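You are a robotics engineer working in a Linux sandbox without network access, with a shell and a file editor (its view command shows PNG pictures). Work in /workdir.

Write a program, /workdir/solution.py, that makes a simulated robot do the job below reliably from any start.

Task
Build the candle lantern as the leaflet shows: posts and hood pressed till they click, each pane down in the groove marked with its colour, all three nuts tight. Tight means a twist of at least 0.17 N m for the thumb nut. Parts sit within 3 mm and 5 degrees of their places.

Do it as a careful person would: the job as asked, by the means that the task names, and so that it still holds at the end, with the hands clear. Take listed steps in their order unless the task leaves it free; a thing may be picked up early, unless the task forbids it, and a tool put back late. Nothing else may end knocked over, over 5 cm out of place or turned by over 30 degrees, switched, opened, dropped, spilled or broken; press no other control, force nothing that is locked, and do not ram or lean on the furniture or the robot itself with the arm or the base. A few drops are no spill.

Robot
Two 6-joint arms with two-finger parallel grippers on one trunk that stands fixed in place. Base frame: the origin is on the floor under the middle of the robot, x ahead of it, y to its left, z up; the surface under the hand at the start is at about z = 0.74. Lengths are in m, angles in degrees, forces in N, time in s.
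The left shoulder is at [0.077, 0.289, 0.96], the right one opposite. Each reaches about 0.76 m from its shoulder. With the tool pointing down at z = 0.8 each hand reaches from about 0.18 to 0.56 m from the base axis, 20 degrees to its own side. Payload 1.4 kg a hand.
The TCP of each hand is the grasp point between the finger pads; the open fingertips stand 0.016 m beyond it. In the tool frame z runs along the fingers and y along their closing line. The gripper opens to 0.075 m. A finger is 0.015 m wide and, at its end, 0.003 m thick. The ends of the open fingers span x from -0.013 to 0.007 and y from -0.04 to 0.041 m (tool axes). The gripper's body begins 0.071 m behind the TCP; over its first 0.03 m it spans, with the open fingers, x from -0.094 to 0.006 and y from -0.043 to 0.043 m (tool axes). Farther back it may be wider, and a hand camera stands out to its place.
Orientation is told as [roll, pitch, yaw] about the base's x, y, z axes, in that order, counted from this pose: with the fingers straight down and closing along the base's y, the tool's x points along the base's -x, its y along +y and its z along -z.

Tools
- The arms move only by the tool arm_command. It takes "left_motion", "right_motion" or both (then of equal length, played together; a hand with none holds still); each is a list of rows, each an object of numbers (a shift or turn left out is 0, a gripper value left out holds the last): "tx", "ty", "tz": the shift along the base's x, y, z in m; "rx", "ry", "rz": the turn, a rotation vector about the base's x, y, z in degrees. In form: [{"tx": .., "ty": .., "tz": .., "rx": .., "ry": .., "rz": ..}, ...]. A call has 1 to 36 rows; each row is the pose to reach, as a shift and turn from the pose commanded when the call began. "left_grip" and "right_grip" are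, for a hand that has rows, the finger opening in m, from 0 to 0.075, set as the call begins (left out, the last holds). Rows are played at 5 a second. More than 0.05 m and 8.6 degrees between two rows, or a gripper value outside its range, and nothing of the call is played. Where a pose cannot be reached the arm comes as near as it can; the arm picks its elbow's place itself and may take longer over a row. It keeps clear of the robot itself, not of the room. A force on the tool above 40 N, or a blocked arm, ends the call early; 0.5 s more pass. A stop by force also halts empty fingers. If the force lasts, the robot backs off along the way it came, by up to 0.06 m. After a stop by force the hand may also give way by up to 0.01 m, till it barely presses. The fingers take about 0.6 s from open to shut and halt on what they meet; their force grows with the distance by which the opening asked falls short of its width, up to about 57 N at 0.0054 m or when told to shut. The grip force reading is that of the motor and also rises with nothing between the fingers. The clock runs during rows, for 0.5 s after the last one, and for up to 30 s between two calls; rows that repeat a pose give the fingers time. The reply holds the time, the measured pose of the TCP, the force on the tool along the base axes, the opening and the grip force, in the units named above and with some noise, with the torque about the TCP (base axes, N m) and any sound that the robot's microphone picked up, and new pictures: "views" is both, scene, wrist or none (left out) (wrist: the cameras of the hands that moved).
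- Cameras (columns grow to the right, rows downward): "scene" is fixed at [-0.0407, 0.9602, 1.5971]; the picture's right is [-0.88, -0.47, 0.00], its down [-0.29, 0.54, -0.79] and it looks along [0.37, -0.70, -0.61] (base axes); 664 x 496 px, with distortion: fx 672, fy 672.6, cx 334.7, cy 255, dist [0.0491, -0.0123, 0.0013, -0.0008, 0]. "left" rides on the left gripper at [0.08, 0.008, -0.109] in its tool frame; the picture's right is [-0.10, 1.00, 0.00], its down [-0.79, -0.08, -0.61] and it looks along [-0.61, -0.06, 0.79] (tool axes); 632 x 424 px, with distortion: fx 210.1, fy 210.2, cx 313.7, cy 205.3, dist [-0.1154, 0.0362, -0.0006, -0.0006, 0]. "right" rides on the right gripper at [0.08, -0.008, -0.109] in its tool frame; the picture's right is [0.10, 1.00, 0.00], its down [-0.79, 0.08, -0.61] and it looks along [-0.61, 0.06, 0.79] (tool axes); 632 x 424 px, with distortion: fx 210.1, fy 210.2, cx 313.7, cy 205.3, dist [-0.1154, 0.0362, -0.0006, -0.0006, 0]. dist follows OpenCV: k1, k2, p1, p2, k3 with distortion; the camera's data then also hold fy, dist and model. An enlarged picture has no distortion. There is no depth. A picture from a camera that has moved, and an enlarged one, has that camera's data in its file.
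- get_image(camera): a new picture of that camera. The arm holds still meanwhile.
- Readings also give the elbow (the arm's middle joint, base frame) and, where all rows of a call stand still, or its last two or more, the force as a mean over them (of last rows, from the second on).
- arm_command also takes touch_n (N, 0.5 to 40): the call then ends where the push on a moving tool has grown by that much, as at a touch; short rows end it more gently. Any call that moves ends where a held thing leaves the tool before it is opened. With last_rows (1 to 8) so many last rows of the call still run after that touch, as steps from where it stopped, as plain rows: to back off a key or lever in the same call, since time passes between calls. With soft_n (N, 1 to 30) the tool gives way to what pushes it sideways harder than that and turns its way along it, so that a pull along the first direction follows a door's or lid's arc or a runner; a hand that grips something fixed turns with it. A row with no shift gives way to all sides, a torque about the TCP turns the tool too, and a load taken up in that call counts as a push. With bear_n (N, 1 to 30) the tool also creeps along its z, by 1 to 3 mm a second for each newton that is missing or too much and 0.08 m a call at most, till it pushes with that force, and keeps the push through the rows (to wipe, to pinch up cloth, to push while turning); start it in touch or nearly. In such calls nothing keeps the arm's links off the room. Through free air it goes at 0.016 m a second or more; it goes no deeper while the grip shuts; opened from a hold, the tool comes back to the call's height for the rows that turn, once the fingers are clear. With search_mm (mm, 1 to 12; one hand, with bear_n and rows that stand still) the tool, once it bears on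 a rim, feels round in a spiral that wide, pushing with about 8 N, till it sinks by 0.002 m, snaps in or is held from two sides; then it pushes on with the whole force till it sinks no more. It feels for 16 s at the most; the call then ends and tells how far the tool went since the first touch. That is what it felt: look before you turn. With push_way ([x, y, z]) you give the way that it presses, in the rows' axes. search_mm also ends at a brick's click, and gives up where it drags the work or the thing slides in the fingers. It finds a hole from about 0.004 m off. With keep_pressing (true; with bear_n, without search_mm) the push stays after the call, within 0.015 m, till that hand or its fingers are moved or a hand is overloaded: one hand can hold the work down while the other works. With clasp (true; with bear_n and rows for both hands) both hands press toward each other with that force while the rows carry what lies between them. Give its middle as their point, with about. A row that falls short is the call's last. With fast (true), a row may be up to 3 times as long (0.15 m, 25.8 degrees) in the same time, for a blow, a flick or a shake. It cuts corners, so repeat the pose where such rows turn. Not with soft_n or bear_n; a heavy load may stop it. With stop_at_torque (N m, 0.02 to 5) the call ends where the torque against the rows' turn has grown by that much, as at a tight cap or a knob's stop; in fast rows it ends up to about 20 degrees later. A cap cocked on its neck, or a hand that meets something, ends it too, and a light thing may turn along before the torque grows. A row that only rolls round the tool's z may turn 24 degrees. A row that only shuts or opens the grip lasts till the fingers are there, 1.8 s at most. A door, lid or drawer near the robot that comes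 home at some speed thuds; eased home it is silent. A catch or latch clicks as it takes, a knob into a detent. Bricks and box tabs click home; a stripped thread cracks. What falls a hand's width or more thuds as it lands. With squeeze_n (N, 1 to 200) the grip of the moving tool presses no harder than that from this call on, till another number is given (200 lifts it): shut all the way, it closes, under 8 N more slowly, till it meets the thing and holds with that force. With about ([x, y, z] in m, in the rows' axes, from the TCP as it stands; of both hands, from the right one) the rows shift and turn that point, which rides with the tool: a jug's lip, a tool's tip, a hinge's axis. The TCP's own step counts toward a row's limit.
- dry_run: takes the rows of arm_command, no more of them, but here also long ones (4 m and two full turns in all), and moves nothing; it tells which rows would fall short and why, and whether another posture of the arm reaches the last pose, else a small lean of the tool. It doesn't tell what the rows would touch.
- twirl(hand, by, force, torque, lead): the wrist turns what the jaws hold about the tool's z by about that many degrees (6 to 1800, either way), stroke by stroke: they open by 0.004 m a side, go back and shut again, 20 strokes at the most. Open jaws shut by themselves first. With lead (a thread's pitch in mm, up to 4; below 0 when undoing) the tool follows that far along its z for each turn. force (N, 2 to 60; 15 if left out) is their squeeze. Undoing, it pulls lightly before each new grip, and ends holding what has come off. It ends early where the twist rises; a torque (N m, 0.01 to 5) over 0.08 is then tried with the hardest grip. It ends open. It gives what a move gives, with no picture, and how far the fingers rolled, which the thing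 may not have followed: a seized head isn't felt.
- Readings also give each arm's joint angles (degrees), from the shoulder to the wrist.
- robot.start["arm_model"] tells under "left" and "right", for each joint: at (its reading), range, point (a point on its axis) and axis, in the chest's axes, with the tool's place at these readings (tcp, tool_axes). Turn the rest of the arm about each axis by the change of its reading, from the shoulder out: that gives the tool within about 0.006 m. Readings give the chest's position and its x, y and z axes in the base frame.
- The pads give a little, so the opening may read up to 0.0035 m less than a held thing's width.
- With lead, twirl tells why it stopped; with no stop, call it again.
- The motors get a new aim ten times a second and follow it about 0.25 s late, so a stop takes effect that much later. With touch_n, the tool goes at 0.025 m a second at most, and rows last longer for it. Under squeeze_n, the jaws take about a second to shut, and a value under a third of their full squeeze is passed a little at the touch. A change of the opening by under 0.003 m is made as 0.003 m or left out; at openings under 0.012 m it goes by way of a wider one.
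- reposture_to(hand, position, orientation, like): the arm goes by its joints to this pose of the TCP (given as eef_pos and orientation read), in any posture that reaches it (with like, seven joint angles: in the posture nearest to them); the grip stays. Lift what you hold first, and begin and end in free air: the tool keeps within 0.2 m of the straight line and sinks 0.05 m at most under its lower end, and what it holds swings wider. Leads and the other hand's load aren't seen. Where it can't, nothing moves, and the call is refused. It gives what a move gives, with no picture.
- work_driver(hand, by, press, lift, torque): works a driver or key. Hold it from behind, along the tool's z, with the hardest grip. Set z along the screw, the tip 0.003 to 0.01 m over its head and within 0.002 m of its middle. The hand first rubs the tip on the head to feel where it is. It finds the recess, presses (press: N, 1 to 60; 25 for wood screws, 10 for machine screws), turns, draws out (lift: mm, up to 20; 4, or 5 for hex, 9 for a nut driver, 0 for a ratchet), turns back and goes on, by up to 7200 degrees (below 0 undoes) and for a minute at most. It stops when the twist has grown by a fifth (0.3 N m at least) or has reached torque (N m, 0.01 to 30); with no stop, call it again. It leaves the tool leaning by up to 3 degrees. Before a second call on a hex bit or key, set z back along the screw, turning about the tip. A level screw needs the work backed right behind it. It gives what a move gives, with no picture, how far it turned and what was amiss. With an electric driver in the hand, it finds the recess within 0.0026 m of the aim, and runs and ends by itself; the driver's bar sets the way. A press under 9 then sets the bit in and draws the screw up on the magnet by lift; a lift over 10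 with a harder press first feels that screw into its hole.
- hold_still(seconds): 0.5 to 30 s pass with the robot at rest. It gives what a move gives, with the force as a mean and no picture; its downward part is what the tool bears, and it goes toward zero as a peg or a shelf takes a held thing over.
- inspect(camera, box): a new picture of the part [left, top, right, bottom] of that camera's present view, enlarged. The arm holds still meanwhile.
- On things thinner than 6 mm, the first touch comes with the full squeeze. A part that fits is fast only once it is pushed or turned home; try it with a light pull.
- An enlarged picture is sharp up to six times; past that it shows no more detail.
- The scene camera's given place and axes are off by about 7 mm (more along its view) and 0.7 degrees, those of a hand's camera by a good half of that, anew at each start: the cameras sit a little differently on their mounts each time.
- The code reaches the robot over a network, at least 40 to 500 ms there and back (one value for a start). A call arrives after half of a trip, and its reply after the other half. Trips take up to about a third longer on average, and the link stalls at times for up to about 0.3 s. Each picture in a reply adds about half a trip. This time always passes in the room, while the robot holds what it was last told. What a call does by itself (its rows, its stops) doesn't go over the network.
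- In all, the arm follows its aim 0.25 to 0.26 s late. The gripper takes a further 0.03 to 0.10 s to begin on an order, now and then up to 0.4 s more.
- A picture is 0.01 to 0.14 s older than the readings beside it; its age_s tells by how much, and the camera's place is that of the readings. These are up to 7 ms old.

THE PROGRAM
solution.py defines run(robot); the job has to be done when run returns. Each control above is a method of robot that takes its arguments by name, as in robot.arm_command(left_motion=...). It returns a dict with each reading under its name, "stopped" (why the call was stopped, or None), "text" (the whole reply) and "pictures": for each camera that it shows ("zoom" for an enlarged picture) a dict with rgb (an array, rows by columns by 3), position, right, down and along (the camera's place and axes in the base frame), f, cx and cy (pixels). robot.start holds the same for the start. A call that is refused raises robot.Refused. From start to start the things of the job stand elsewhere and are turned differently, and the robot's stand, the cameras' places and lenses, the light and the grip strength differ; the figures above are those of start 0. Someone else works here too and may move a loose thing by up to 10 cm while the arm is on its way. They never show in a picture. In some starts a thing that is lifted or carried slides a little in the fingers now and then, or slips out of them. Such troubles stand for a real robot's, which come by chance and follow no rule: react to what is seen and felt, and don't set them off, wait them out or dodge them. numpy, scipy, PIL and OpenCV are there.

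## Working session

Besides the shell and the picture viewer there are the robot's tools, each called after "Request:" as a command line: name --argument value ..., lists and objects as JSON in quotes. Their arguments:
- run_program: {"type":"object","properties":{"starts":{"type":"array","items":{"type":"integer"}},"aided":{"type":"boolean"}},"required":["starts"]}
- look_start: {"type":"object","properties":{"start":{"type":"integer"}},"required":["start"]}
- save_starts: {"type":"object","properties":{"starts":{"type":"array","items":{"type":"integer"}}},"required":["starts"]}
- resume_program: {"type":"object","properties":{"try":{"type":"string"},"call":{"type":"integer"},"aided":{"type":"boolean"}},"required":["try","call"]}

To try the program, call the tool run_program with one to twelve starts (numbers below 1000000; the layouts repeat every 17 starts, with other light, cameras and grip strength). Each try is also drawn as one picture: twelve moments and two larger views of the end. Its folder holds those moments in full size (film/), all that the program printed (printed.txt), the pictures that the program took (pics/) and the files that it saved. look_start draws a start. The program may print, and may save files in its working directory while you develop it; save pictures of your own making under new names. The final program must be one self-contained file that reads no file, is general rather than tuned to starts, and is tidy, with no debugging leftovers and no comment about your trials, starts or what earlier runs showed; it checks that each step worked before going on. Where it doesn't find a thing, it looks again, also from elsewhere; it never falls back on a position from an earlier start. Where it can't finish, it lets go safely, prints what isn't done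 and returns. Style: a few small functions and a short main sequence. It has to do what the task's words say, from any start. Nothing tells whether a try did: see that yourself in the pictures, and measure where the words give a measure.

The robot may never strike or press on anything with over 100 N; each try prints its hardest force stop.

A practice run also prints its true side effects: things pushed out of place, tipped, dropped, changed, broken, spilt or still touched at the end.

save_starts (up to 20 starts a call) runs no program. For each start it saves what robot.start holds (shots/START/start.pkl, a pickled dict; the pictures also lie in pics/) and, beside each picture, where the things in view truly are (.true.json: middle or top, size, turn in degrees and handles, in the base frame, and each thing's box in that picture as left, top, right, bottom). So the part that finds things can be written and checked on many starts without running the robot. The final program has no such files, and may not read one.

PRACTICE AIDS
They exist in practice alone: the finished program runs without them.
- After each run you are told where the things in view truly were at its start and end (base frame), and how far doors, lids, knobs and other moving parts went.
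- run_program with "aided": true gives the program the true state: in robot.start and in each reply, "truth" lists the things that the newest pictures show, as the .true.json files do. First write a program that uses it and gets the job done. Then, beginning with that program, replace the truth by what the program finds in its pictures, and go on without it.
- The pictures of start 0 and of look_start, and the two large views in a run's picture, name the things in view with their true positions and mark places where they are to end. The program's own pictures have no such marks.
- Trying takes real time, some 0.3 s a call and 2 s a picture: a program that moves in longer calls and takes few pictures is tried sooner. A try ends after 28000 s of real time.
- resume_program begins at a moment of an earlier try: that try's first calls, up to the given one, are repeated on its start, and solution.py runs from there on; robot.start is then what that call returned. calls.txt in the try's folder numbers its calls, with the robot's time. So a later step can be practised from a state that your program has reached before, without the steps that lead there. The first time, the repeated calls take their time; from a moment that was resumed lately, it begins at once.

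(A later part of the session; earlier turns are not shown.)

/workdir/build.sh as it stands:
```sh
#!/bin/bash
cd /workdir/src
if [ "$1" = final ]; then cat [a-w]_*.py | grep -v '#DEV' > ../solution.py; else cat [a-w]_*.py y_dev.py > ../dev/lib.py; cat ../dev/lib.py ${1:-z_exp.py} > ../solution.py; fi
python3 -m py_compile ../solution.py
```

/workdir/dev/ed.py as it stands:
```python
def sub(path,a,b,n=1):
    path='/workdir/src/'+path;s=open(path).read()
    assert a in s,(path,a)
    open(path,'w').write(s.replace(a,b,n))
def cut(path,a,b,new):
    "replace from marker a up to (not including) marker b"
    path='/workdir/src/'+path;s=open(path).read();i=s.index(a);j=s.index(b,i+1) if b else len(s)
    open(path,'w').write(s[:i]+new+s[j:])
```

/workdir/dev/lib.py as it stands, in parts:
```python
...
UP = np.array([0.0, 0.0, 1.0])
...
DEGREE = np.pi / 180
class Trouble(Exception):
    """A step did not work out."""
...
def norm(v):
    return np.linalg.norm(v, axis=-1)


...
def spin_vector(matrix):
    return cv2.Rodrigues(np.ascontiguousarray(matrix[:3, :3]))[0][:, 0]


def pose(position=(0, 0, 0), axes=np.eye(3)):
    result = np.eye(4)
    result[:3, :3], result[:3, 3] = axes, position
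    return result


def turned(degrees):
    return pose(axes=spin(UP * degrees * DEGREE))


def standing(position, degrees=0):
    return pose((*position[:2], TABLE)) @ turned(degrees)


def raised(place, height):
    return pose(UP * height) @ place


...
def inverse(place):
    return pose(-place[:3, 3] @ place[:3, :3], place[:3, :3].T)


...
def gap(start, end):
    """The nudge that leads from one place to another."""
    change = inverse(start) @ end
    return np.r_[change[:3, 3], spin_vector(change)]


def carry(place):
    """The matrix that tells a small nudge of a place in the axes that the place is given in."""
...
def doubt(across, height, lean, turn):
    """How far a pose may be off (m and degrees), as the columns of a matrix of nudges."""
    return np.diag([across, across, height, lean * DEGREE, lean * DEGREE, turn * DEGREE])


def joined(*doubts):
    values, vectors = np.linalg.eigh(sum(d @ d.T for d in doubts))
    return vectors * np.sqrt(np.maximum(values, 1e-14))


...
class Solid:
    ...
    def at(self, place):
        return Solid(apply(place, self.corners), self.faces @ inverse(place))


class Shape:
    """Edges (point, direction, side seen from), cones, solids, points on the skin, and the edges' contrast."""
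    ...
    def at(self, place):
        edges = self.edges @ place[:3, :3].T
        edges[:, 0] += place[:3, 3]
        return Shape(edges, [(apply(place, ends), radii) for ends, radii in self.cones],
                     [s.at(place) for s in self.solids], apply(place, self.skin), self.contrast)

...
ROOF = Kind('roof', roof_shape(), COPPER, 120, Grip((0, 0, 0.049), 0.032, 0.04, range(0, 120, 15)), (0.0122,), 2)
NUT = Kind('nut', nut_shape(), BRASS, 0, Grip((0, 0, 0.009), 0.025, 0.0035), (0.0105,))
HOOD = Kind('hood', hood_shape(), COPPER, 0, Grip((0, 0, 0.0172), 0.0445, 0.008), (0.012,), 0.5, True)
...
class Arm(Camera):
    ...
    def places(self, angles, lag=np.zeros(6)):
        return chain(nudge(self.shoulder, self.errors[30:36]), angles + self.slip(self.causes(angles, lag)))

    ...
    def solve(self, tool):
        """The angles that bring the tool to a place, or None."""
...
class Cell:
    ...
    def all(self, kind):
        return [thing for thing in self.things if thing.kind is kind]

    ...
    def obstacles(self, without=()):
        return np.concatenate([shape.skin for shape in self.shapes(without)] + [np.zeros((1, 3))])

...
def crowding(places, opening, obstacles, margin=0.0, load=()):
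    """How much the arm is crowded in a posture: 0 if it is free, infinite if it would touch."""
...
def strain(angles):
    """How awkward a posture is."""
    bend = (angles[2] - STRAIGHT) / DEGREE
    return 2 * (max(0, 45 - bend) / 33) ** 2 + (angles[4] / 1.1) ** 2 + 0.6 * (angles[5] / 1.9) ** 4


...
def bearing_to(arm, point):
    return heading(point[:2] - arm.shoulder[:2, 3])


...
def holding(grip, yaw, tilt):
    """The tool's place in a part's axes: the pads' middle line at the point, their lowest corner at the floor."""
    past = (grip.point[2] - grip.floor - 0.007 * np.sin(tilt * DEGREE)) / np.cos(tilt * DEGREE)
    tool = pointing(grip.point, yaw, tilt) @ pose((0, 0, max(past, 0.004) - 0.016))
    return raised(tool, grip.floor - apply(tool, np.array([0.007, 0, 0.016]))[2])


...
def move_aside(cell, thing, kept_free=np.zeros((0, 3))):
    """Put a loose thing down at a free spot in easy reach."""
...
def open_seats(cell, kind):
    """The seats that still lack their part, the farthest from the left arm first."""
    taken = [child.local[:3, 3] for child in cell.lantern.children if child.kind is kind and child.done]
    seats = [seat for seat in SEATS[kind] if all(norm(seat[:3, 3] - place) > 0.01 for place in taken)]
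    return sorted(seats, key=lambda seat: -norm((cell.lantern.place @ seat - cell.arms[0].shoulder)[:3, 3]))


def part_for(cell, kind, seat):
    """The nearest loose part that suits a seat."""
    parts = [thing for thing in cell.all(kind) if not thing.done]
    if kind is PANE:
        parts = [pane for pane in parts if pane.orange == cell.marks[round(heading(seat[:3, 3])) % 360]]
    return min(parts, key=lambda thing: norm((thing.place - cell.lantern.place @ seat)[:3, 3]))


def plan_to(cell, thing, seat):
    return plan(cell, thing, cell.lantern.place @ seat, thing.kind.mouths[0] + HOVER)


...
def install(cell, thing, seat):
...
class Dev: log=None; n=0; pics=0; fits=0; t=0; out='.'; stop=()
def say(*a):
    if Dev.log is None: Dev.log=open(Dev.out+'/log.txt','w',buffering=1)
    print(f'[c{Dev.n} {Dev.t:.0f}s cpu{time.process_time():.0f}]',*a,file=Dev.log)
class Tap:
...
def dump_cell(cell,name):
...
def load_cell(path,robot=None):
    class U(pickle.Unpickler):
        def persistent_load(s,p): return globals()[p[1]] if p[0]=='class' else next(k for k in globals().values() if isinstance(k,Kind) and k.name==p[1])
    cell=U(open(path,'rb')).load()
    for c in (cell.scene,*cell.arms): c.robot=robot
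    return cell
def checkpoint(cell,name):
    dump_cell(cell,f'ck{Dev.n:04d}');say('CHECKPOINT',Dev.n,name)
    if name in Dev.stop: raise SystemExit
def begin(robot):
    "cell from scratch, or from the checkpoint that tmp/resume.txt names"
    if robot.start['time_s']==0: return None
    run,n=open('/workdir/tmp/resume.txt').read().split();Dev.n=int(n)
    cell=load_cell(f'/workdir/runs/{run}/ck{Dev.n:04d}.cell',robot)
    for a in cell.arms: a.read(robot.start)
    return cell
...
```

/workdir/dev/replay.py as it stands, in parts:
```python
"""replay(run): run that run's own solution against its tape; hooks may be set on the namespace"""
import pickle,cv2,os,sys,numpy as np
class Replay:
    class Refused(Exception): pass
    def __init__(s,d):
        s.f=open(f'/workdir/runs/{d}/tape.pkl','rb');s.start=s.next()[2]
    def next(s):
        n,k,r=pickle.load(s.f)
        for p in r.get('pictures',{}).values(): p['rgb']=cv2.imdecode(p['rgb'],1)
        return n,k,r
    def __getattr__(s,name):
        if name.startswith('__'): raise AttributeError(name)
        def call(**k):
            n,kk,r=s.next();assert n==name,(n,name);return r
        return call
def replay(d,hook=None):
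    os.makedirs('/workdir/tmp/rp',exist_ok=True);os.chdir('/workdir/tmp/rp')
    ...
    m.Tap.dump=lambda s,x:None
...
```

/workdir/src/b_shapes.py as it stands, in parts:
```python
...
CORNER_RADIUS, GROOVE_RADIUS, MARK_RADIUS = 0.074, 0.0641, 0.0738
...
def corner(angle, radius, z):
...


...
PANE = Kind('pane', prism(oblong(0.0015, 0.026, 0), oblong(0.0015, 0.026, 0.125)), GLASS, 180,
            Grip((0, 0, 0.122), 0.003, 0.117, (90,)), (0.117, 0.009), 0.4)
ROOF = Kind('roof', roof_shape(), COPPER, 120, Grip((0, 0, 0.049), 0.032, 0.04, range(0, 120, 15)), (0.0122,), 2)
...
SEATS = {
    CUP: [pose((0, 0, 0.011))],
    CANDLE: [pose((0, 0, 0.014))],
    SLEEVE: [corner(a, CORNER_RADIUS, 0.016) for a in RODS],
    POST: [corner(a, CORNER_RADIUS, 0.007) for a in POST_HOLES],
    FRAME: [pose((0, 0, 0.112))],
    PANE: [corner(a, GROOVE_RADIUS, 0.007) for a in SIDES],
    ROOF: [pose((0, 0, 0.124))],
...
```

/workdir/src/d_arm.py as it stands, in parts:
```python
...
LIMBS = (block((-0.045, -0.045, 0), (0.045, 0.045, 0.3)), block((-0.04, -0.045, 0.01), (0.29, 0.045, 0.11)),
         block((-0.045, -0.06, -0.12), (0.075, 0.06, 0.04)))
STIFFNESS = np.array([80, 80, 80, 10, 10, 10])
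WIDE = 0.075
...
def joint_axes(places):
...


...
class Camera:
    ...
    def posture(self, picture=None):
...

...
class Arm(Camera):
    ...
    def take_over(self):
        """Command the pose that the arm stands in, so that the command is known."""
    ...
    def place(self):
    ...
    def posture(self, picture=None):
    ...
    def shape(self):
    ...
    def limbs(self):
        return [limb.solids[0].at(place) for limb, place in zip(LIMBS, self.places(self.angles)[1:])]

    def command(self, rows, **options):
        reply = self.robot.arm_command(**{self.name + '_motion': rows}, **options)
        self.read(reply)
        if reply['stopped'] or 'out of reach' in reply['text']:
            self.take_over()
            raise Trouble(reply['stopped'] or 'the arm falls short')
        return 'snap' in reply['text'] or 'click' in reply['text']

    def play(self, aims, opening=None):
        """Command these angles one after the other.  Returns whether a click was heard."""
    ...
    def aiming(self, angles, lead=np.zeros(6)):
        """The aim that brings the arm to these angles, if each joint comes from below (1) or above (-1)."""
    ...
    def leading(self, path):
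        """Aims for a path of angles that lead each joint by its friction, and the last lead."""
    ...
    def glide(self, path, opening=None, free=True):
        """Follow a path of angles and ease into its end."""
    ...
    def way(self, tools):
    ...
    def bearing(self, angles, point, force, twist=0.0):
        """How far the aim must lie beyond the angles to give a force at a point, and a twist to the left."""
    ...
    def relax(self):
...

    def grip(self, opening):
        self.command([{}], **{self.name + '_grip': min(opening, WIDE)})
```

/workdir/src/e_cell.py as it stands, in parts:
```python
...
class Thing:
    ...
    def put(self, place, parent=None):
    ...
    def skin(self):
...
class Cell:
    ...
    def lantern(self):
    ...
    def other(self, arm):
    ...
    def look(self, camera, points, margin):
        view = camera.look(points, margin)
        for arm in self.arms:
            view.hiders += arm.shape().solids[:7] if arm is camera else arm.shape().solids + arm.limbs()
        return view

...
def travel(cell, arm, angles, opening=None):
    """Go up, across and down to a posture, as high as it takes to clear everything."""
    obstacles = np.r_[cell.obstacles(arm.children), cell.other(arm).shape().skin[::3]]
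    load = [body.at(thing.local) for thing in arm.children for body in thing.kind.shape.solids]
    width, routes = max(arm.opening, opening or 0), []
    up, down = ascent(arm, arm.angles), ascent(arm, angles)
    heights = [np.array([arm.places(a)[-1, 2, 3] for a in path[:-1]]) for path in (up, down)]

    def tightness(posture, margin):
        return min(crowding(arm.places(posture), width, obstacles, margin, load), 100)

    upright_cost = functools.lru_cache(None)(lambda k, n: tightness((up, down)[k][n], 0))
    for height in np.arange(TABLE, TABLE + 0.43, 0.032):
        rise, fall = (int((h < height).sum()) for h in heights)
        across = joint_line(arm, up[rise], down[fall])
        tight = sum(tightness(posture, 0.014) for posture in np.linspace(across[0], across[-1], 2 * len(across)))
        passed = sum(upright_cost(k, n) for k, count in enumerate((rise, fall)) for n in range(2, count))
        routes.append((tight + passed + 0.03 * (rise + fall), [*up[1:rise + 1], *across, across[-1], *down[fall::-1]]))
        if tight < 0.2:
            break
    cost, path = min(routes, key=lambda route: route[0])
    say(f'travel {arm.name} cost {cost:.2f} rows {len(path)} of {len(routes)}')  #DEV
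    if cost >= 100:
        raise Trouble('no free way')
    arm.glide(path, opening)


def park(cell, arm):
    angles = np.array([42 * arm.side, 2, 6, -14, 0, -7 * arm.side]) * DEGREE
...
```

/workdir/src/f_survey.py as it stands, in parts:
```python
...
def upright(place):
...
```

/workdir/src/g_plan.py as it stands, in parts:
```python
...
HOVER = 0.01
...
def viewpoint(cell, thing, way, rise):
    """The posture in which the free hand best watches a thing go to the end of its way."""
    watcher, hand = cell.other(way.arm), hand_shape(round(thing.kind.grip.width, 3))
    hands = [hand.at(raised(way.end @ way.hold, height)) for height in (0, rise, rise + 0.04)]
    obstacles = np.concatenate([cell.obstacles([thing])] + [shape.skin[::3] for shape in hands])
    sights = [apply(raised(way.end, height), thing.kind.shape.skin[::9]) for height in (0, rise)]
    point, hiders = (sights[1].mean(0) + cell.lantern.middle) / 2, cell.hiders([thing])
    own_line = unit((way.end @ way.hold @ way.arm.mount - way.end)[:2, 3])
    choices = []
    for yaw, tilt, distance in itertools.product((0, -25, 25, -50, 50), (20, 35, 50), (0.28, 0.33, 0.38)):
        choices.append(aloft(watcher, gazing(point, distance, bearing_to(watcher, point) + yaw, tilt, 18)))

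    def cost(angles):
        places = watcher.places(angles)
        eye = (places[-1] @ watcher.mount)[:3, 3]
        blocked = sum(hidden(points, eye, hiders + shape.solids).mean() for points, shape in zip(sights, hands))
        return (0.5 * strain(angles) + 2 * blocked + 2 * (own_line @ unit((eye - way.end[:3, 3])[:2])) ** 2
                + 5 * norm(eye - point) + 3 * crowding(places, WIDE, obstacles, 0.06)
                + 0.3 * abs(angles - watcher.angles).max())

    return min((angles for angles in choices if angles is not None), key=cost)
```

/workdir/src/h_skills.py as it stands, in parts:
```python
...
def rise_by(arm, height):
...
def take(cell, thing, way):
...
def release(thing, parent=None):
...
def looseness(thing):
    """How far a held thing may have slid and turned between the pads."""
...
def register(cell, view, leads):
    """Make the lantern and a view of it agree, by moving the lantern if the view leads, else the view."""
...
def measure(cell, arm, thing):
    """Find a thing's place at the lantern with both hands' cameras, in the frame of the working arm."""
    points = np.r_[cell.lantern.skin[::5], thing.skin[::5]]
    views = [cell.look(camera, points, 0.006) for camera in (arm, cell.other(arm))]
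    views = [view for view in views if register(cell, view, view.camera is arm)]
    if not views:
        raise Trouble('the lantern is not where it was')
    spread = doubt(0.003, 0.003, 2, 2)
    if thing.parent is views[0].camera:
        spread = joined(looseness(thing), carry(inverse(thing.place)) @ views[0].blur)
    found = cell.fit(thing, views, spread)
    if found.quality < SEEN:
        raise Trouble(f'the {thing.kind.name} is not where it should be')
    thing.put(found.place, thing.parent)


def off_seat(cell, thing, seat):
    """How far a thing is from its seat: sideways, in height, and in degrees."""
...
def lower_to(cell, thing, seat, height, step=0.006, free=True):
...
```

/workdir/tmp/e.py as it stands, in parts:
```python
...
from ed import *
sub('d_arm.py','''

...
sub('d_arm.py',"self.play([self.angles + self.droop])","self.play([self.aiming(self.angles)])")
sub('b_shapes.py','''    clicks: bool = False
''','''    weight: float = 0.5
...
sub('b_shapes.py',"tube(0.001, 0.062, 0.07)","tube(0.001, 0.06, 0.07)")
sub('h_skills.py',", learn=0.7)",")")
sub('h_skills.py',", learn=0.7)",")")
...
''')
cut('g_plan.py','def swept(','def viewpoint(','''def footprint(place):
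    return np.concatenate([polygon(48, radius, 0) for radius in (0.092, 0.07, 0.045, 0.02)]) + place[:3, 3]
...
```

View /workdir/tmp/a.png

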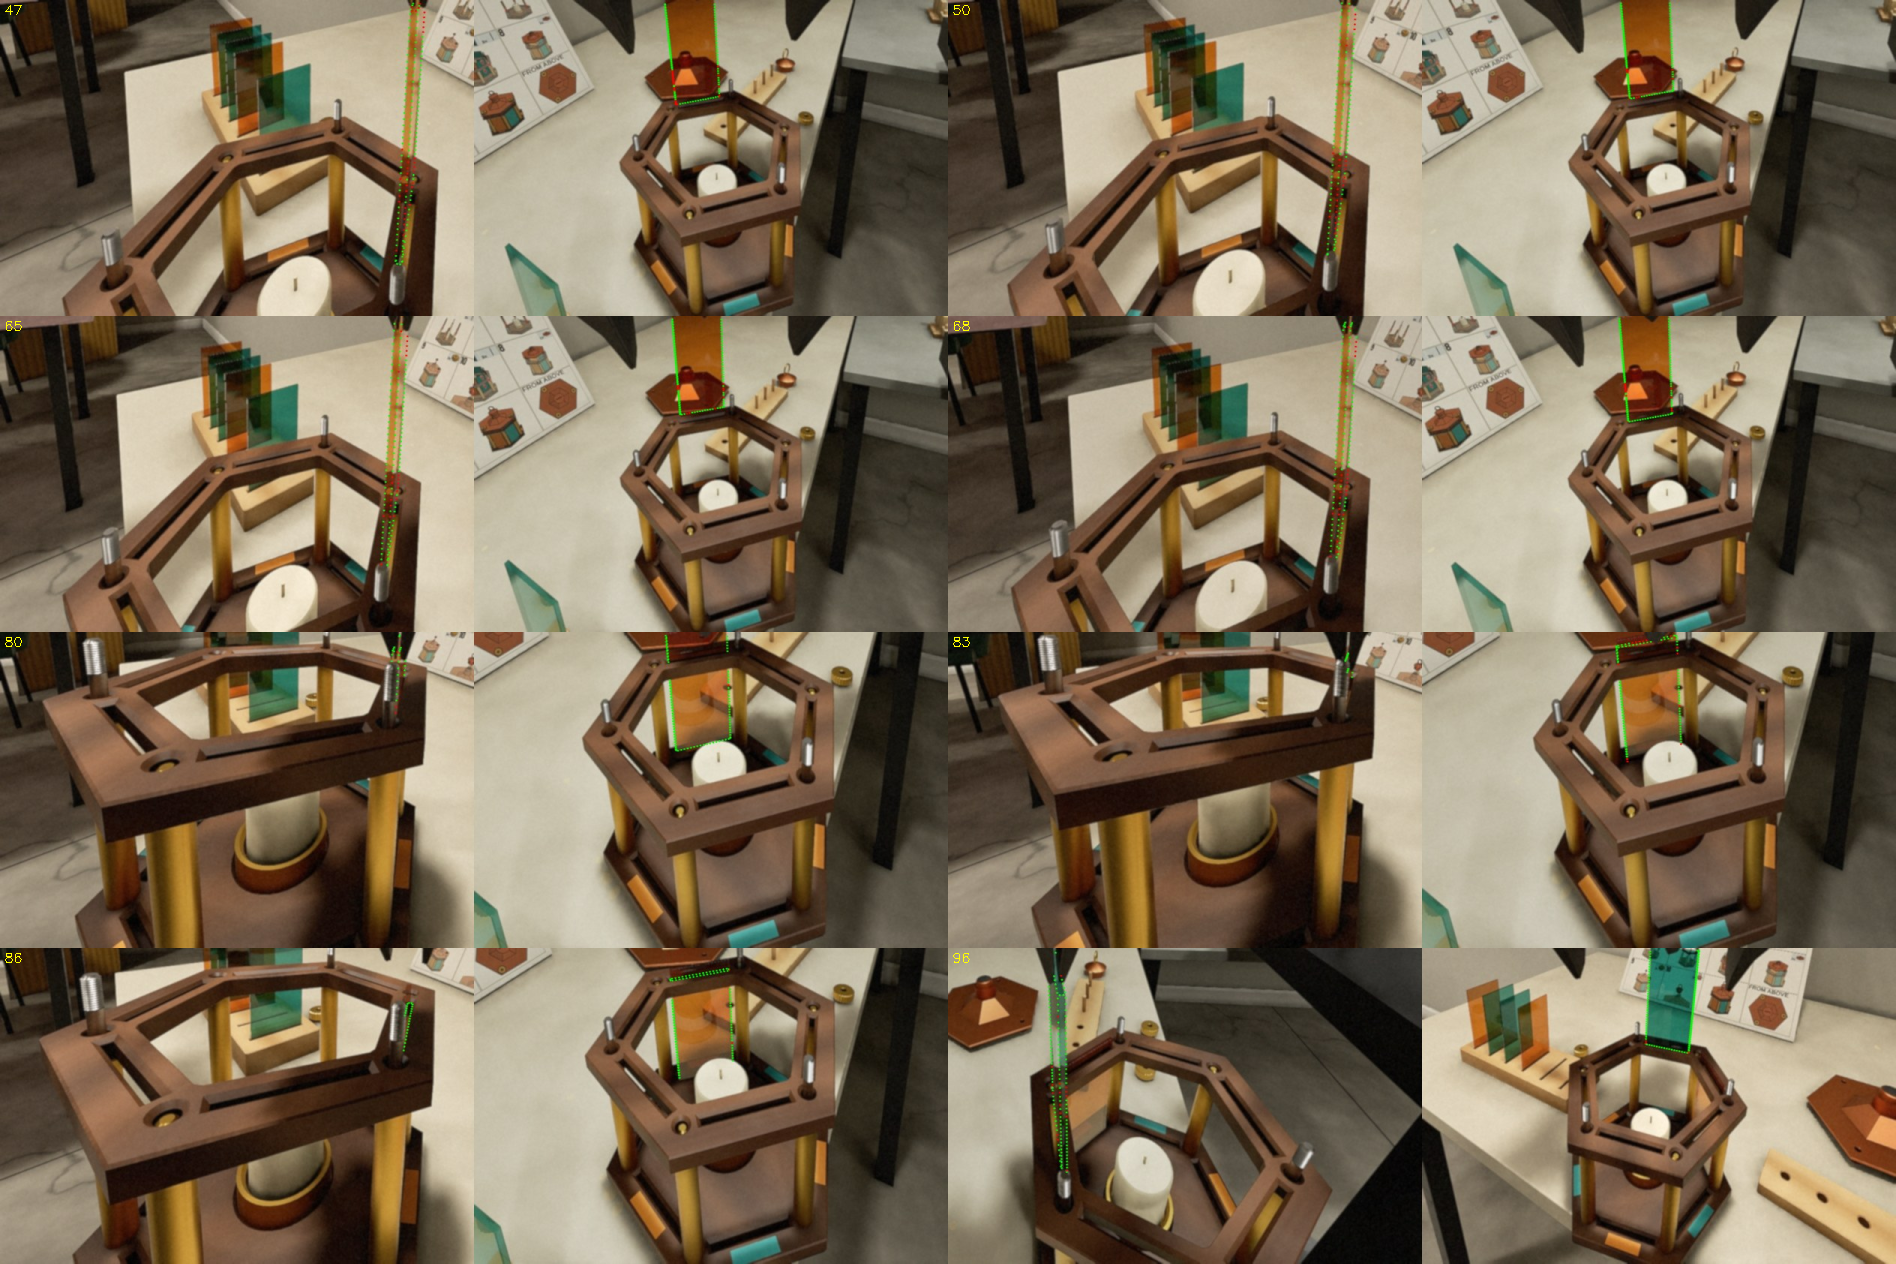

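```bash
cd /workdir/dev && python3 - <<'E'
from ed import *
sub('b_shapes.py','(0.117, 0.009), 0.4)','(0.1155, 0.0075), 0.4)')
sub('b_shapes.py','corner(a, GROOVE_RADIUS, 0.007)','corner(a, GROOVE_RADIUS, 0.0085)')
sub('h_skills.py','''    spread = doubt(0.003, 0.003, 2, 2)
    if thing.parent is views[0].camera:
        spread = joined(looseness(thing), carry(inverse(thing.place)) @ views[0].blur)
    found = cell.fit(thing, views, spread)
''','''    spread = looseness(thing) if thing.parent is views[0].camera else doubt(0.003, 0.003, 2, 2)
    firm, slid = (cell.fit(thing, views, joined(share * spread, carry(inverse(thing.place)) @ views[0].blur))
                  for share in (0.25, 1.3))
    found = slid if slid.quality > firm.quality + 0.04 else firm
''')
E
cd .. && ./build.sh && cd dev && cat > p3.py <<'E'
import replay,cv2,numpy as np,vis,sys,copy,lib
lib.Dev.out='/workdir/tmp/rp2';import os;os.makedirs(lib.Dev.out,exist_ok=True)
def hook(m):
    meas=m.measure;st={};take=m.take
    def tk(cell,thing,way):
        take(cell,thing,way);st['local']=thing.local.copy();print('take')
    m.take=tk
    def measure(cell,arm,thing):
        look=cell.look;vs=[];m.dump_cell(cell,'x')
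        def lk(*a):
            v=look(*a);vs.append(copy.copy(v));return v
        cell.look=lk;meas(cell,arm,thing);del cell.look
        c=lib.load_cell('/workdir/tmp/rp/x.cell');t=c.things[cell.things.index(thing)];A=c.arms[cell.arms.index(arm)]
        held=isinstance(t.parent,lib.Arm)
        if held: t.local=st['local']
        else: t.put(st['last'])
        for v,a in zip(vs,(A,c.other(A))): v.camera=a;a.angles=v.posture[0];v.maps={}
        c.look=lambda cam,*a: vs[cam is not A]
        qs=[];ft=c.fit
        def fit(th,*a):
            f=ft(th,*a)
            if th is t: qs.append(f'{f.quality:.2f} {(m.gap(t.place,f.place)[:3]*1e3).round(1)}')
            return f
        c.fit=fit
        lib.measure(c,A,t)
        seat=min([c.lantern.place@s@m.turned(a) for s in lib.SEATS[lib.PANE] for a in (0,180)],key=lambda s:m.norm(m.gap(s,t.place)*(10,10,0,1,1,1)))
        if held: st['local']=t.local;st['last']=seat
        g=m.gap(seat,t.place);print(m.Dev.n,(g[:3]*1e3).round(1),(g[3:]/m.DEGREE).round(1),*qs)
    m.measure=measure
m=replay.replay('017_start3',hook)
E
time python3 p3.py
```

```text
take
413 [ -1.1  -0.6 127. ] [-0.6 -0.  -0.2] 0.56 [-0.4 -0.8 -0.2] 0.57 [-0.8 -0.7 -0.5]
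416 [ -1.6   2.2 122.9] [-0.  -0.1  0.4] 0.58 [ 0.  -0.3 -0.1] 0.57 [ 0.  -0.3 -0.1]
419 [ -1.3   2.1 119. ] [-0.1 -0.   0.4] 0.60 [ 0.  -0.1 -0.9] 0.60 [ 0.  -0.1 -1.2]
422 [ -1.6   2.3 122.5] [ 0.1 -0.   0.4] 0.58 [-0.1  0.2  0.7] 0.58 [-0.1  0.2  1. ]
425 [ -1.7   2.1 118.6] [-0.   0.1  0.3] 0.59 [ 0.  -0.1  0.3] 0.58 [ 0.1 -0.1  0.4]
428 [  0.3   2.2 119. ] [ 0.1 -0.  -0.1] 0.55 [-0.1 -0.   1.3] 0.57 [-0.  -0.1  2.5]
431 [  0.6   0.4 113.5] [ 0.2 -0.6 -0.1] 0.55 [-0.   0.2  0.7] 0.55 [0.  0.2 0.9]
434 [  0.8   0.8 121.3] [ 0.1 -0.1  0. ] 0.57 [ 0.1  0.  -1.7] 0.57 [ 0.1 -0.1 -2.3]
437 [  0.2   0.6 120. ] [-0.   0.  -0.3] 0.58 [-0.  -0.2  0.2] 0.58 [-0.1 -0.2  0.3]
441 [-0.3  0.1 17.2] [-0.1  0.1 -0. ] 0.56 [ 0.1 -0.1  0.2] 0.58 [-0.2 -0.1 -3.1]
444 [-0.4  0.  14.5] [-0.1 -0.   0.4] 0.58 [ 0.3 -0.2 -0.9] 0.58 [-0.3  0.2 -2.3]
447 [-0.4 -0.3 14.5] [-0.3  0.1  0.5] 0.56 [ 0.2 -0.2 -0.8] 0.57 [-0.6  0.3 -2.4]
450 [ 0.7  0.  15. ] [-0.2 -0.   0.5] 0.59 [-0.1  0.   0.7] 0.59 [-1.   0.7 -0.5]
458 [-4.3  2.1 -7. ] [ 0.3  0.7 -1.5] 0.53 [-0.2  0.6 -0.7] 0.61 [-4.7  2.6 -7.1]
take
472 [ -1.8   4.7 121.9] [-1.   0.1 -0.1] 0.51 [-0.1  5.6  1. ] 0.58 [-0.3  5.  -3.3]
475 [ -1.7  -1.2 127.6] [-0.6  0.   0.1] 0.59 [ 0.  -0.2 -0.2] 0.66 [ 0.1 -0.2  4.2]
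478 [ -1.5  -0.6 120.7] [-0.5 -0.   0.1] 0.66 [ 0.1 -0.1  0.7] 0.66 [ 0.1 -0.1  0.9]
481 [ -2.4   0.2 121.3] [-0.2  0.1  0.3] 0.68 [-0.  -0.1  0.5] 0.67 [-0.  -0.1  0.6]
484 [ -0.7   0.2 119.5] [-0.1 -0.1  0.1] 0.66 [ 0.1 -0.1  0.2] 0.66 [ 0.1 -0.2  0.1]
487 [ -1.    1.1 113.9] [ 0.3 -0.1  0.2] 0.64 [0.  0.1 0.1] 0.64 [0.  0.2 0.1]
490 [ -1.    0.3 123.9] [ 0.1 -0.1  0.2] 0.64 [ 0.   0.1 -0.2] 0.67 [ 0.1 -0.1  3.3]
493 [ -1.1   1.6 117.3] [ 0.2 -0.   0.2] 0.65 [-0.  -0.1 -0.4] 0.63 [-0.1  0.1 -3.5]
496 [ -1.1  -0.3 121.2] [-0.1 -0.   0.2] 0.65 [-0.1  0.  -0.7] 0.66 [-0.1  0.1 -1.2]
499 [ -1.    1.6 121.1] [ 0.2 -0.   0.1] 0.64 [ 0.  -0.1 -0.9] 0.65 [ 0.  -0.1 -1.5]
502 [ -1.2   0.8 120.5] [ 0.1  0.1 -0. ] 0.65 [ 0.  -0.   0.5] 0.65 [ 0.  -0.   0.7]
506 [ 0.5 -0.6 17.5] [0.1 0.  0.1] 0.66 [0.1 0.1 1.2] 0.69 [ 1.2 -0.1  0.9]
509 [ 0.2  0.1 11.7] [-0.1 -0.1  0.1] 0.68 [0.1 0.2 0.4] 0.68 [0.1 0.1 0.6]
517 [-0.  -0.2  1.2] [0.2 0.  0.1] 0.65 [-0.2 -0.5  1.3] 0.66 [-1.7 -0.4  1.7]
take
530 [ -0.8  -0.9 128.1] [-0.2  0.4  0.1] 0.74 [-0.3  0.3  0.1] 0.76 [-0.8  0.2 -0.3]
533 [  2.1  -0.3 122.3] [-0.3 -0.3 -0. ] 0.74 [-0.1 -0.1 -0.5] 0.74 [-0.4 -0.2  5.2]
536 [  2.3   1.3 115.2] [ 0.1 -0.1 -0.1] 0.74 [-0.2 -0.   0.1] 0.75 [-0.4 -0.   0.1]
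539 [  1.1   1.7 121.8] [0.3 0.1 0. ] 0.74 [-0.1  0.  -0.3] 0.76 [-0.3 -0.1  5.5]
542 [  1.5   1.1 120.4] [ 0.1 -0.1  0. ] 0.74 [ 0.  -0.1  0.1] 0.75 [ 0.  -0.1  0.2]
545 [  2.7  -0.8 115.9] [-0.2 -0.5  0.1] 0.75 [ 0.1 -0.1 -0.8] 0.75 [ 0.1 -0.1 -1. ]
549 [-0.7  0.3 18.4] [0.3 0.4 0. ] 0.73 [-0.1 -0.1  0.6] 0.75 [ 0.1 -0.1  1. ]
552 [-0.7 -0.3 13.4] [ 0.1  0.3 -0. ] 0.70 [-0.1 -0.1  0.3] 0.71 [-0.1 -0.1  0.7]
560 [0.3 0.1 0.1] [-0.1 -0.3 -0.1] 0.69 [-0.3 -0.4  0. ] 0.67 [ 1.7 -0.2  0.2]
take
573 [ -1.4   0.2 124.7] [-0.4  0.3  0.4] 0.75 [-0.   0.8 -0.5] 0.75 [-0.   0.8 -0.6]
576 [ -1.   -0.1 123.8] [-0.1  0.1  0.4] 0.74 [-0.  -0.2  0. ] 0.73 [ 0.  -0.2 -3.6]
579 [ -0.2  -0.1 120.4] [-0.2 -0.   0.1] 0.74 [0.  0.  0.4] 0.73 [-0.3  0.   0.3]
583 [ 0.5 -0.3 16.6] [ 0.1 -0.4 -0. ] 0.62 [ 0.  -0.3 -0.1] 0.62 [-0.3 -0.4 -0.4]
586 [-0.   0.3 12.8] [ 0.  -0.2 -0. ] 0.59 [-0.1 -0.1 -0. ] 0.60 [-0.5 -0.1 -0.4]
594 [ 1.3 -0.  -0.4] [-0.4 -2.1 -0.1] 0.59 [-0.5 -0.2  0.1] 0.63 [ 1.  -0.3 -0.7]
take
606 [  1.6   0.5 127.2] [ 0.4 -0.1  0.1] 0.69 [-0.2  0.6  0.4] 0.69 [-0.4  0.6  0.4]
609 [  1.4   1.1 126.4] [ 0.4 -0.   0. ] 0.67 [-0.1  0.   1.5] 0.69 [-0.2 -0.   2.4]
612 [  0.8  -0.2 119.9] [-0.   0.1 -0.1] 0.67 [-0.1 -0.   1.6] 0.68 [-0.  -0.   2.3]
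616 [ 0.6 -0.7 11.7] [-0.3 -0.2 -0.1] 0.59 [-0.   0.1 -0.5] 0.63 [ 0.4  0.1 -3.3]
619 [ 0.8 -0.7  7.2] [-0.1 -0.3 -0.1] 0.62 [-0.   0.  -0.1] 0.62 [-0.1  0.  -0.3]
627 [-0.6 -0.   0.9] [-0.1 -0.3 -0.1] 0.55 [-0.2 -0.   0.5] 0.56 [ 0.9 -0.   0.3]
take
ile "sol", line 1625, in insert
  File "sol", line 1079, in travel
  File "sol", line 842, in glide
  File "sol", line 799, in play
  File "sol", line 781, in command
sol.Trouble: the arm falls short

real	1m22.751s
user	1m37.789s
sys	0m1.112s
```

```bash
cd /workdir/dev && cat > n1.py <<'E'
from lib import *
Dev.out='/workdir/tmp'
cell=load_cell('/workdir/runs/017_start3/ck0627.cell')
roof=cell.all(ROOF)[0];roof.put(cell.lantern.place@SEATS[ROOF][0],cell.lantern)
for xy in ((.39,.04),(.411,.088),(.42,0)):
  cell.lantern.put(standing(xy,bearing_to(cell.arms[0],np.array(xy))+72));ob=cell.obstacles()
  for seat in SEATS[NUT]:
    c=cell.lantern.place@seat;print(xy,c[:2,3])
    for arm in cell.arms:
        row=[]
        for tilt in (0,10,18,26,34,42):
            hold=holding(NUT.grip,0,tilt);P=[arm.solve(c@turned(-a)@hold) for a in np.arange(0,360,7.5)]
            ok=[p is not None and crowding(arm.places(p),.035,ob)<np.inf for p in P]
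            ok2=[o and strain(p)<2.5 for o,p in zip(ok,P)]
            f=lambda ok:max(len(s) for s in ''.join('01'[int(o)] for o in ok*2).split('0'))*7.5-7.5
            row.append(f'{tilt}:{f(ok):.0f}/{f(ok2):.0f}')
        print('   ',arm.name,*row)
E
python3 n1.py
```

```text
(0.39, 0.04) [0.4515 0.0811]
    left 0:75/75 10:218/218 18:202/202 26:188/188 34:172/172 42:172/172
    right 0:-8/-8 10:-8/-8 18:-8/-8 26:98/98 34:120/120 42:128/128
(0.39, 0.04) [0.3236 0.0727]
    left 0:232/232 10:218/218 18:210/210 26:202/202 34:188/188 42:180/180
    right 0:82/82 10:218/218 18:210/210 26:195/195 34:180/180 42:172/172
(0.39, 0.04) [ 0.3949 -0.0338]
    left 0:38/38 10:202/202 18:172/172 26:172/172 34:172/172 42:158/158
    right 0:225/225 10:225/225 18:210/210 26:202/202 34:195/195 42:180/180
(0.411, 0.088) [0.467  0.1364]
    left 0:225/225 10:218/218 18:210/210 26:188/188 34:180/180 42:172/172
    right 0:-8/-8 10:-8/-8 18:-8/-8 26:-8/-8 34:52/52 42:90/90
(0.411, 0.088) [0.3411 0.1123]
    left 0:232/232 10:218/218 18:210/210 26:202/202 34:188/188 42:180/180
    right 0:15/15 10:135/135 18:165/165 26:165/165 34:165/165 42:165/165
(0.411, 0.088) [0.425  0.0153]
    left 0:52/52 10:218/218 18:188/188 26:172/172 34:172/172 42:172/172
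    right 0:45/45 10:218/218 18:180/180 26:180/180 34:165/165 42:165/165
(0.42, 0) [0.4826 0.0394]
    left 0:8/8 10:82/82 18:142/142 26:158/158 34:158/158 42:158/158
    right 0:-8/-8 10:-8/-8 18:-8/-8 26:105/105 34:120/120 42:135/135
(0.42, 0) [0.3545 0.0345]
    left 0:232/232 10:218/218 18:210/210 26:202/202 34:188/188 42:180/180
    right 0:225/225 10:218/218 18:210/210 26:202/202 34:188/188 42:180/180
(0.42, 0) [ 0.4228 -0.0739]
    left 0:-8/-8 10:-8/-8 18:82/82 26:128/128 34:142/142 42:142/142
    right 0:232/232 10:218/218 18:210/210 26:202/202 34:195/195 42:180/180
```

```bash
cd /workdir/dev && python3 - <<'E'
from ed import *
sub('h_skills.py','firm.quality + 0.04','firm.quality + 0.08')
sub('d_arm.py','''        if reply['stopped'] or 'out of reach' in reply['text']:
            self.take_over()
            raise Trouble(reply['stopped'] or 'the arm falls short')
''','''        if reply['stopped'] or 'out of reach' in reply['text']:
            self.take_over()
        if reply['stopped']:
            raise Trouble(reply['stopped'])
''')
sub('d_arm.py','''    def grip(self, opening):
        self.command([{}], **{self.name + '_grip': min(opening, WIDE)})''','''    def grip(self, opening, squeeze=200):
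        self.command([{}], squeeze_n=squeeze, **{self.name + '_grip': min(opening, WIDE)})''')
sub('d_arm.py','''        return [limb.solids[0].at(place) for limb, place in zip(LIMBS, self.places(self.angles)[1:])]''','''        return sum((limb.at(place) for limb, place in zip(LIMBS, self.places(self.angles)[1:])), Shape())''')
sub('e_cell.py','arm.shape().solids + arm.limbs()','(arm.shape() + arm.limbs()).solids')
sub('e_cell.py','''    obstacles = np.r_[cell.obstacles(arm.children), cell.other(arm).shape().skin[::3]]''','''    other = cell.other(arm)
    obstacles = np.r_[cell.obstacles(arm.children), other.shape().skin[::3], other.limbs().skin[::13]]''')
sub('e_cell.py','''    arm.glide(path, opening)
''','''    arm.glide(path, opening)
    if abs(arm.angles - angles).max() > 0.1:
        raise Trouble('the arm falls short')
''')
sub('g_plan.py','''[cell.obstacles([thing])] + [shape.skin[::3] for shape in hands])''','''[cell.obstacles([thing]), way.arm.limbs().skin[::13]] + [h.skin[::3] for h in hands])''')
E
cat > ../src/z_nut.py <<'E'
def stroke(cell, arm, nut, place, hold):
    obstacles, runs = cell.obstacles([nut]), [[]]
    for angle in range(0, 720, 8):
        angles = arm.solve(place @ turned(-angle) @ hold)
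        if angles is not None and strain(angles) < 2.5 and crowding(arm.places(angles), 0.035, obstacles) < np.inf:
            runs[-1].append(angles)
        else:
            runs.append([])
    return max(runs, key=len)
def wrench(arm,point,lead):
    P=arm.places(arm.angles);ax=joint_axes(P);J=np.c_[np.cross(ax,point-P[:6,:3,3]),ax]
    return np.linalg.solve(J,STIFFNESS*(arm.aim-arm.aiming(arm.angles,lead)))
def turn(arm,path,point,force,**k):
    aims,lead=arm.leading(path)
    arm.play([a+arm.bearing(p,point,-force*UP) for a,p in zip(aims,path)])
    arm.command([{},{},{}])
    say('  turn',len(path),'wrench',wrench(arm,point,lead).round(2),'ft',arm.reply[arm.name+'_wrist_force'],arm.reply[arm.name+'_ft_torque'],'miss',((path[-1]-arm.angles)/DEGREE).round(1),'open',arm.opening,arm.reply[arm.name+'_grasp_force'])
    return wrench(arm,point,lead)[5],lead
def nut_exp(cell,seat,squeeze,limit):
    nut=part_for(cell,NUT,seat);way=plan_to(cell,nut,seat);say('NUT WAY',way.cost,way.tilt)
    if way.tilt>34: move_aside(cell,nut);way=plan_to(cell,nut,seat)
    arm=way.arm;seat=inverse(cell.lantern.place)@way.end;rise=NUT.mouths[0]+HOVER
    take(cell,nut,way)
    travel(cell, arm, *arm.way([raised(way.end, rise) @ inverse(nut.local)]))
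    travel(cell, cell.other(arm), viewpoint(cell, nut, way, rise), WIDE)
    measure(cell,arm,nut)
    for height in (0.008, 0.004, 0.006, 0.003, 0.003):
        lower_to(cell, nut, seat, NUT.mouths[0] + height);measure(cell, arm, nut)
        aside, _, degrees = off_seat(cell, nut, seat)
        if aside < 0.0009 and degrees < 1.2 and height < 0.007: break
    lower_to(cell,nut,seat,.002,.003,False);measure(cell,arm,nut);h=off_seat(cell,nut,seat)[1]
    park(cell,cell.other(arm))
    place=raised(cell.lantern.place@seat,h);point=place[:3,3]+.009*UP
    path=stroke(cell,arm,nut,place,inverse(nut.local));k=int(np.argmin(norm(np.array(path)-arm.angles)))
    say('stroke',len(path),k)
    def height():
        view=cell.look(arm,np.r_[nut.skin,cell.lantern.skin[::5]],.006);register(cell,view,True)
        view=cell.look(arm,nut.skin,.02)
        f=cell.fit(nut,[view],doubt(.001,.002,1,1));nut.put(f.place,nut.parent);say('HEIGHT');return off_seat(cell,nut,seat)[1]
    turn(arm,path[k::-1],point,2);height()
    turn(arm,path,point,2);height()
    release(nut);height()
    path=None
    for count in range(26):
        if count%3==0:
            path=stroke(cell,arm,nut,raised(cell.lantern.place@seat,max(0,off_seat(cell,nut,seat)[1]-.002)),way.hold)
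        arm.glide(path[::-1]);height()
        arm.grip(0,squeeze)
        tw,lead=turn(arm,path,point,1 if count<3 else 0)
        arm.grip(.036)
        if tw<-.1 and count>2: break
    arm.glide(path[:len(path)//2:-1]);height()
    arm.grip(0)
    tool=arm.place
    for a in range(1,25):
        goal=arm.solve(pose(point)@turned(-a)@pose(-point)@tool)
        if a==1: lead=np.sign(path[len(path)//2+1]-path[len(path)//2])
        arm.play([arm.aiming(goal,lead)]*3)
        w=wrench(arm,point,lead)
        say('  tighten',a,'went %.1f'%(spin_vector(arm.place@inverse(tool))[2]/DEGREE),w.round(2),'ft',arm.reply[arm.name+'_wrist_force'],arm.reply[arm.name+'_ft_torque'])
        if w[5]<-limit: break
    arm.relax();arm.grip(.037);height();rise_by(arm,.04)
    nut.put(cell.lantern.place@seat,cell.lantern);nut.done=True;cell.lantern.put(upright(cell.lantern.place))
def run(robot):
    robot=Tap(robot);cell=None
    try:
        cell=begin(robot)
        install(cell,cell.all(ROOF)[0],SEATS[ROOF][0]);checkpoint(cell,'roof')
        nut_exp(cell,open_seats(cell,NUT)[0],8,.4);checkpoint(cell,'nut')
        install(cell,cell.all(HOOD)[0],SEATS[HOOD][0]);checkpoint(cell,'hood')
    except Exception:
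        say(traceback.format_exc());cell and dump_cell(cell,'crash');print(traceback.format_exc()[-200:])
E
cd .. && ./build.sh z_nut.py
```

```text
(no output)
```

Request:
resume_program --try "016_start3" --call 399

```text
start 3: the program ran to its end; ended at 1279 s after 219 calls; force stops 0; side effects: none; picture: runs/018_start3/film.png
truly, at the start (base frame, m): lantern base middle [0.575, 0.091, 0.815], turned -177.0 degrees; column sleeve middle [0.469, -0.15, 0.804], turned -98.0 degrees; column sleeve middle [0.464, -0.186, 0.804], turned -98.0 degrees; column sleeve middle [0.459, -0.221, 0.804], turned -98.0 degrees; candle cup middle [0.531, -0.392, 0.749], turned -41.0 degrees; lantern candle middle [0.645, 0.518, 0.775], turned 116.0 degrees; slotted frame middle [0.672, 0.326, 0.746], turned -90.0 degrees; orange pane middle [0.464, 0.428, 0.808], turned 3.0 degrees; teal pane middle [0.466, 0.392, 0.808], turned 3.0 degrees; orange pane middle [0.471, 0.284, 0.808], turned 3.0 degrees; teal pane middle [0.467, 0.356, 0.808], turned 3.0 degrees; orange pane middle [0.469, 0.32, 0.808], turned 3.0 degrees; teal pane middle [0.473, 0.248, 0.808], turned 3.0 degrees; copper roof middle [0.626, -0.154, 0.773], turned -88.0 degrees; corner post middle [0.484, -0.043, 0.804], turned -98.0 degrees; thumb nut middle [0.542, 0.296, 0.747], turned 177.0 degrees
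truly, at the end (base frame, m): lantern base middle [0.42, 0.095, 0.815], turned 162.0 degrees; column sleeve middle [0.434, 0.023, 0.804], turned -48.0 degrees; column sleeve middle [0.474, 0.145, 0.804], turned -63.0 degrees; column sleeve middle [0.349, 0.118, 0.804], turned -48.0 degrees; candle cup middle [0.42, 0.095, 0.76], turned 50.0 degrees; lantern candle middle [0.42, 0.094, 0.789], turned 82.0 degrees; slotted frame middle [0.42, 0.094, 0.858], turned -138.0 degrees; orange pane middle [0.464, 0.428, 0.808], turned 3.0 degrees; teal pane middle [0.466, 0.392, 0.808], turned 3.0 degrees; orange pane middle [0.471, 0.284, 0.808], turned 3.0 degrees; teal pane middle [0.467, 0.356, 0.808], turned 3.0 degrees; orange pane middle [0.469, 0.32, 0.808], turned 3.0 degrees; teal pane middle [0.473, 0.248, 0.808], turned 3.0 degrees; copper roof middle [0.42, 0.094, 0.897], turned -78.0 degrees; corner post middle [0.49, 0.072, 0.804], turned -78.0 degrees; thumb nut middle [0.542, 0.296, 0.747], turned 177.0 degrees
```

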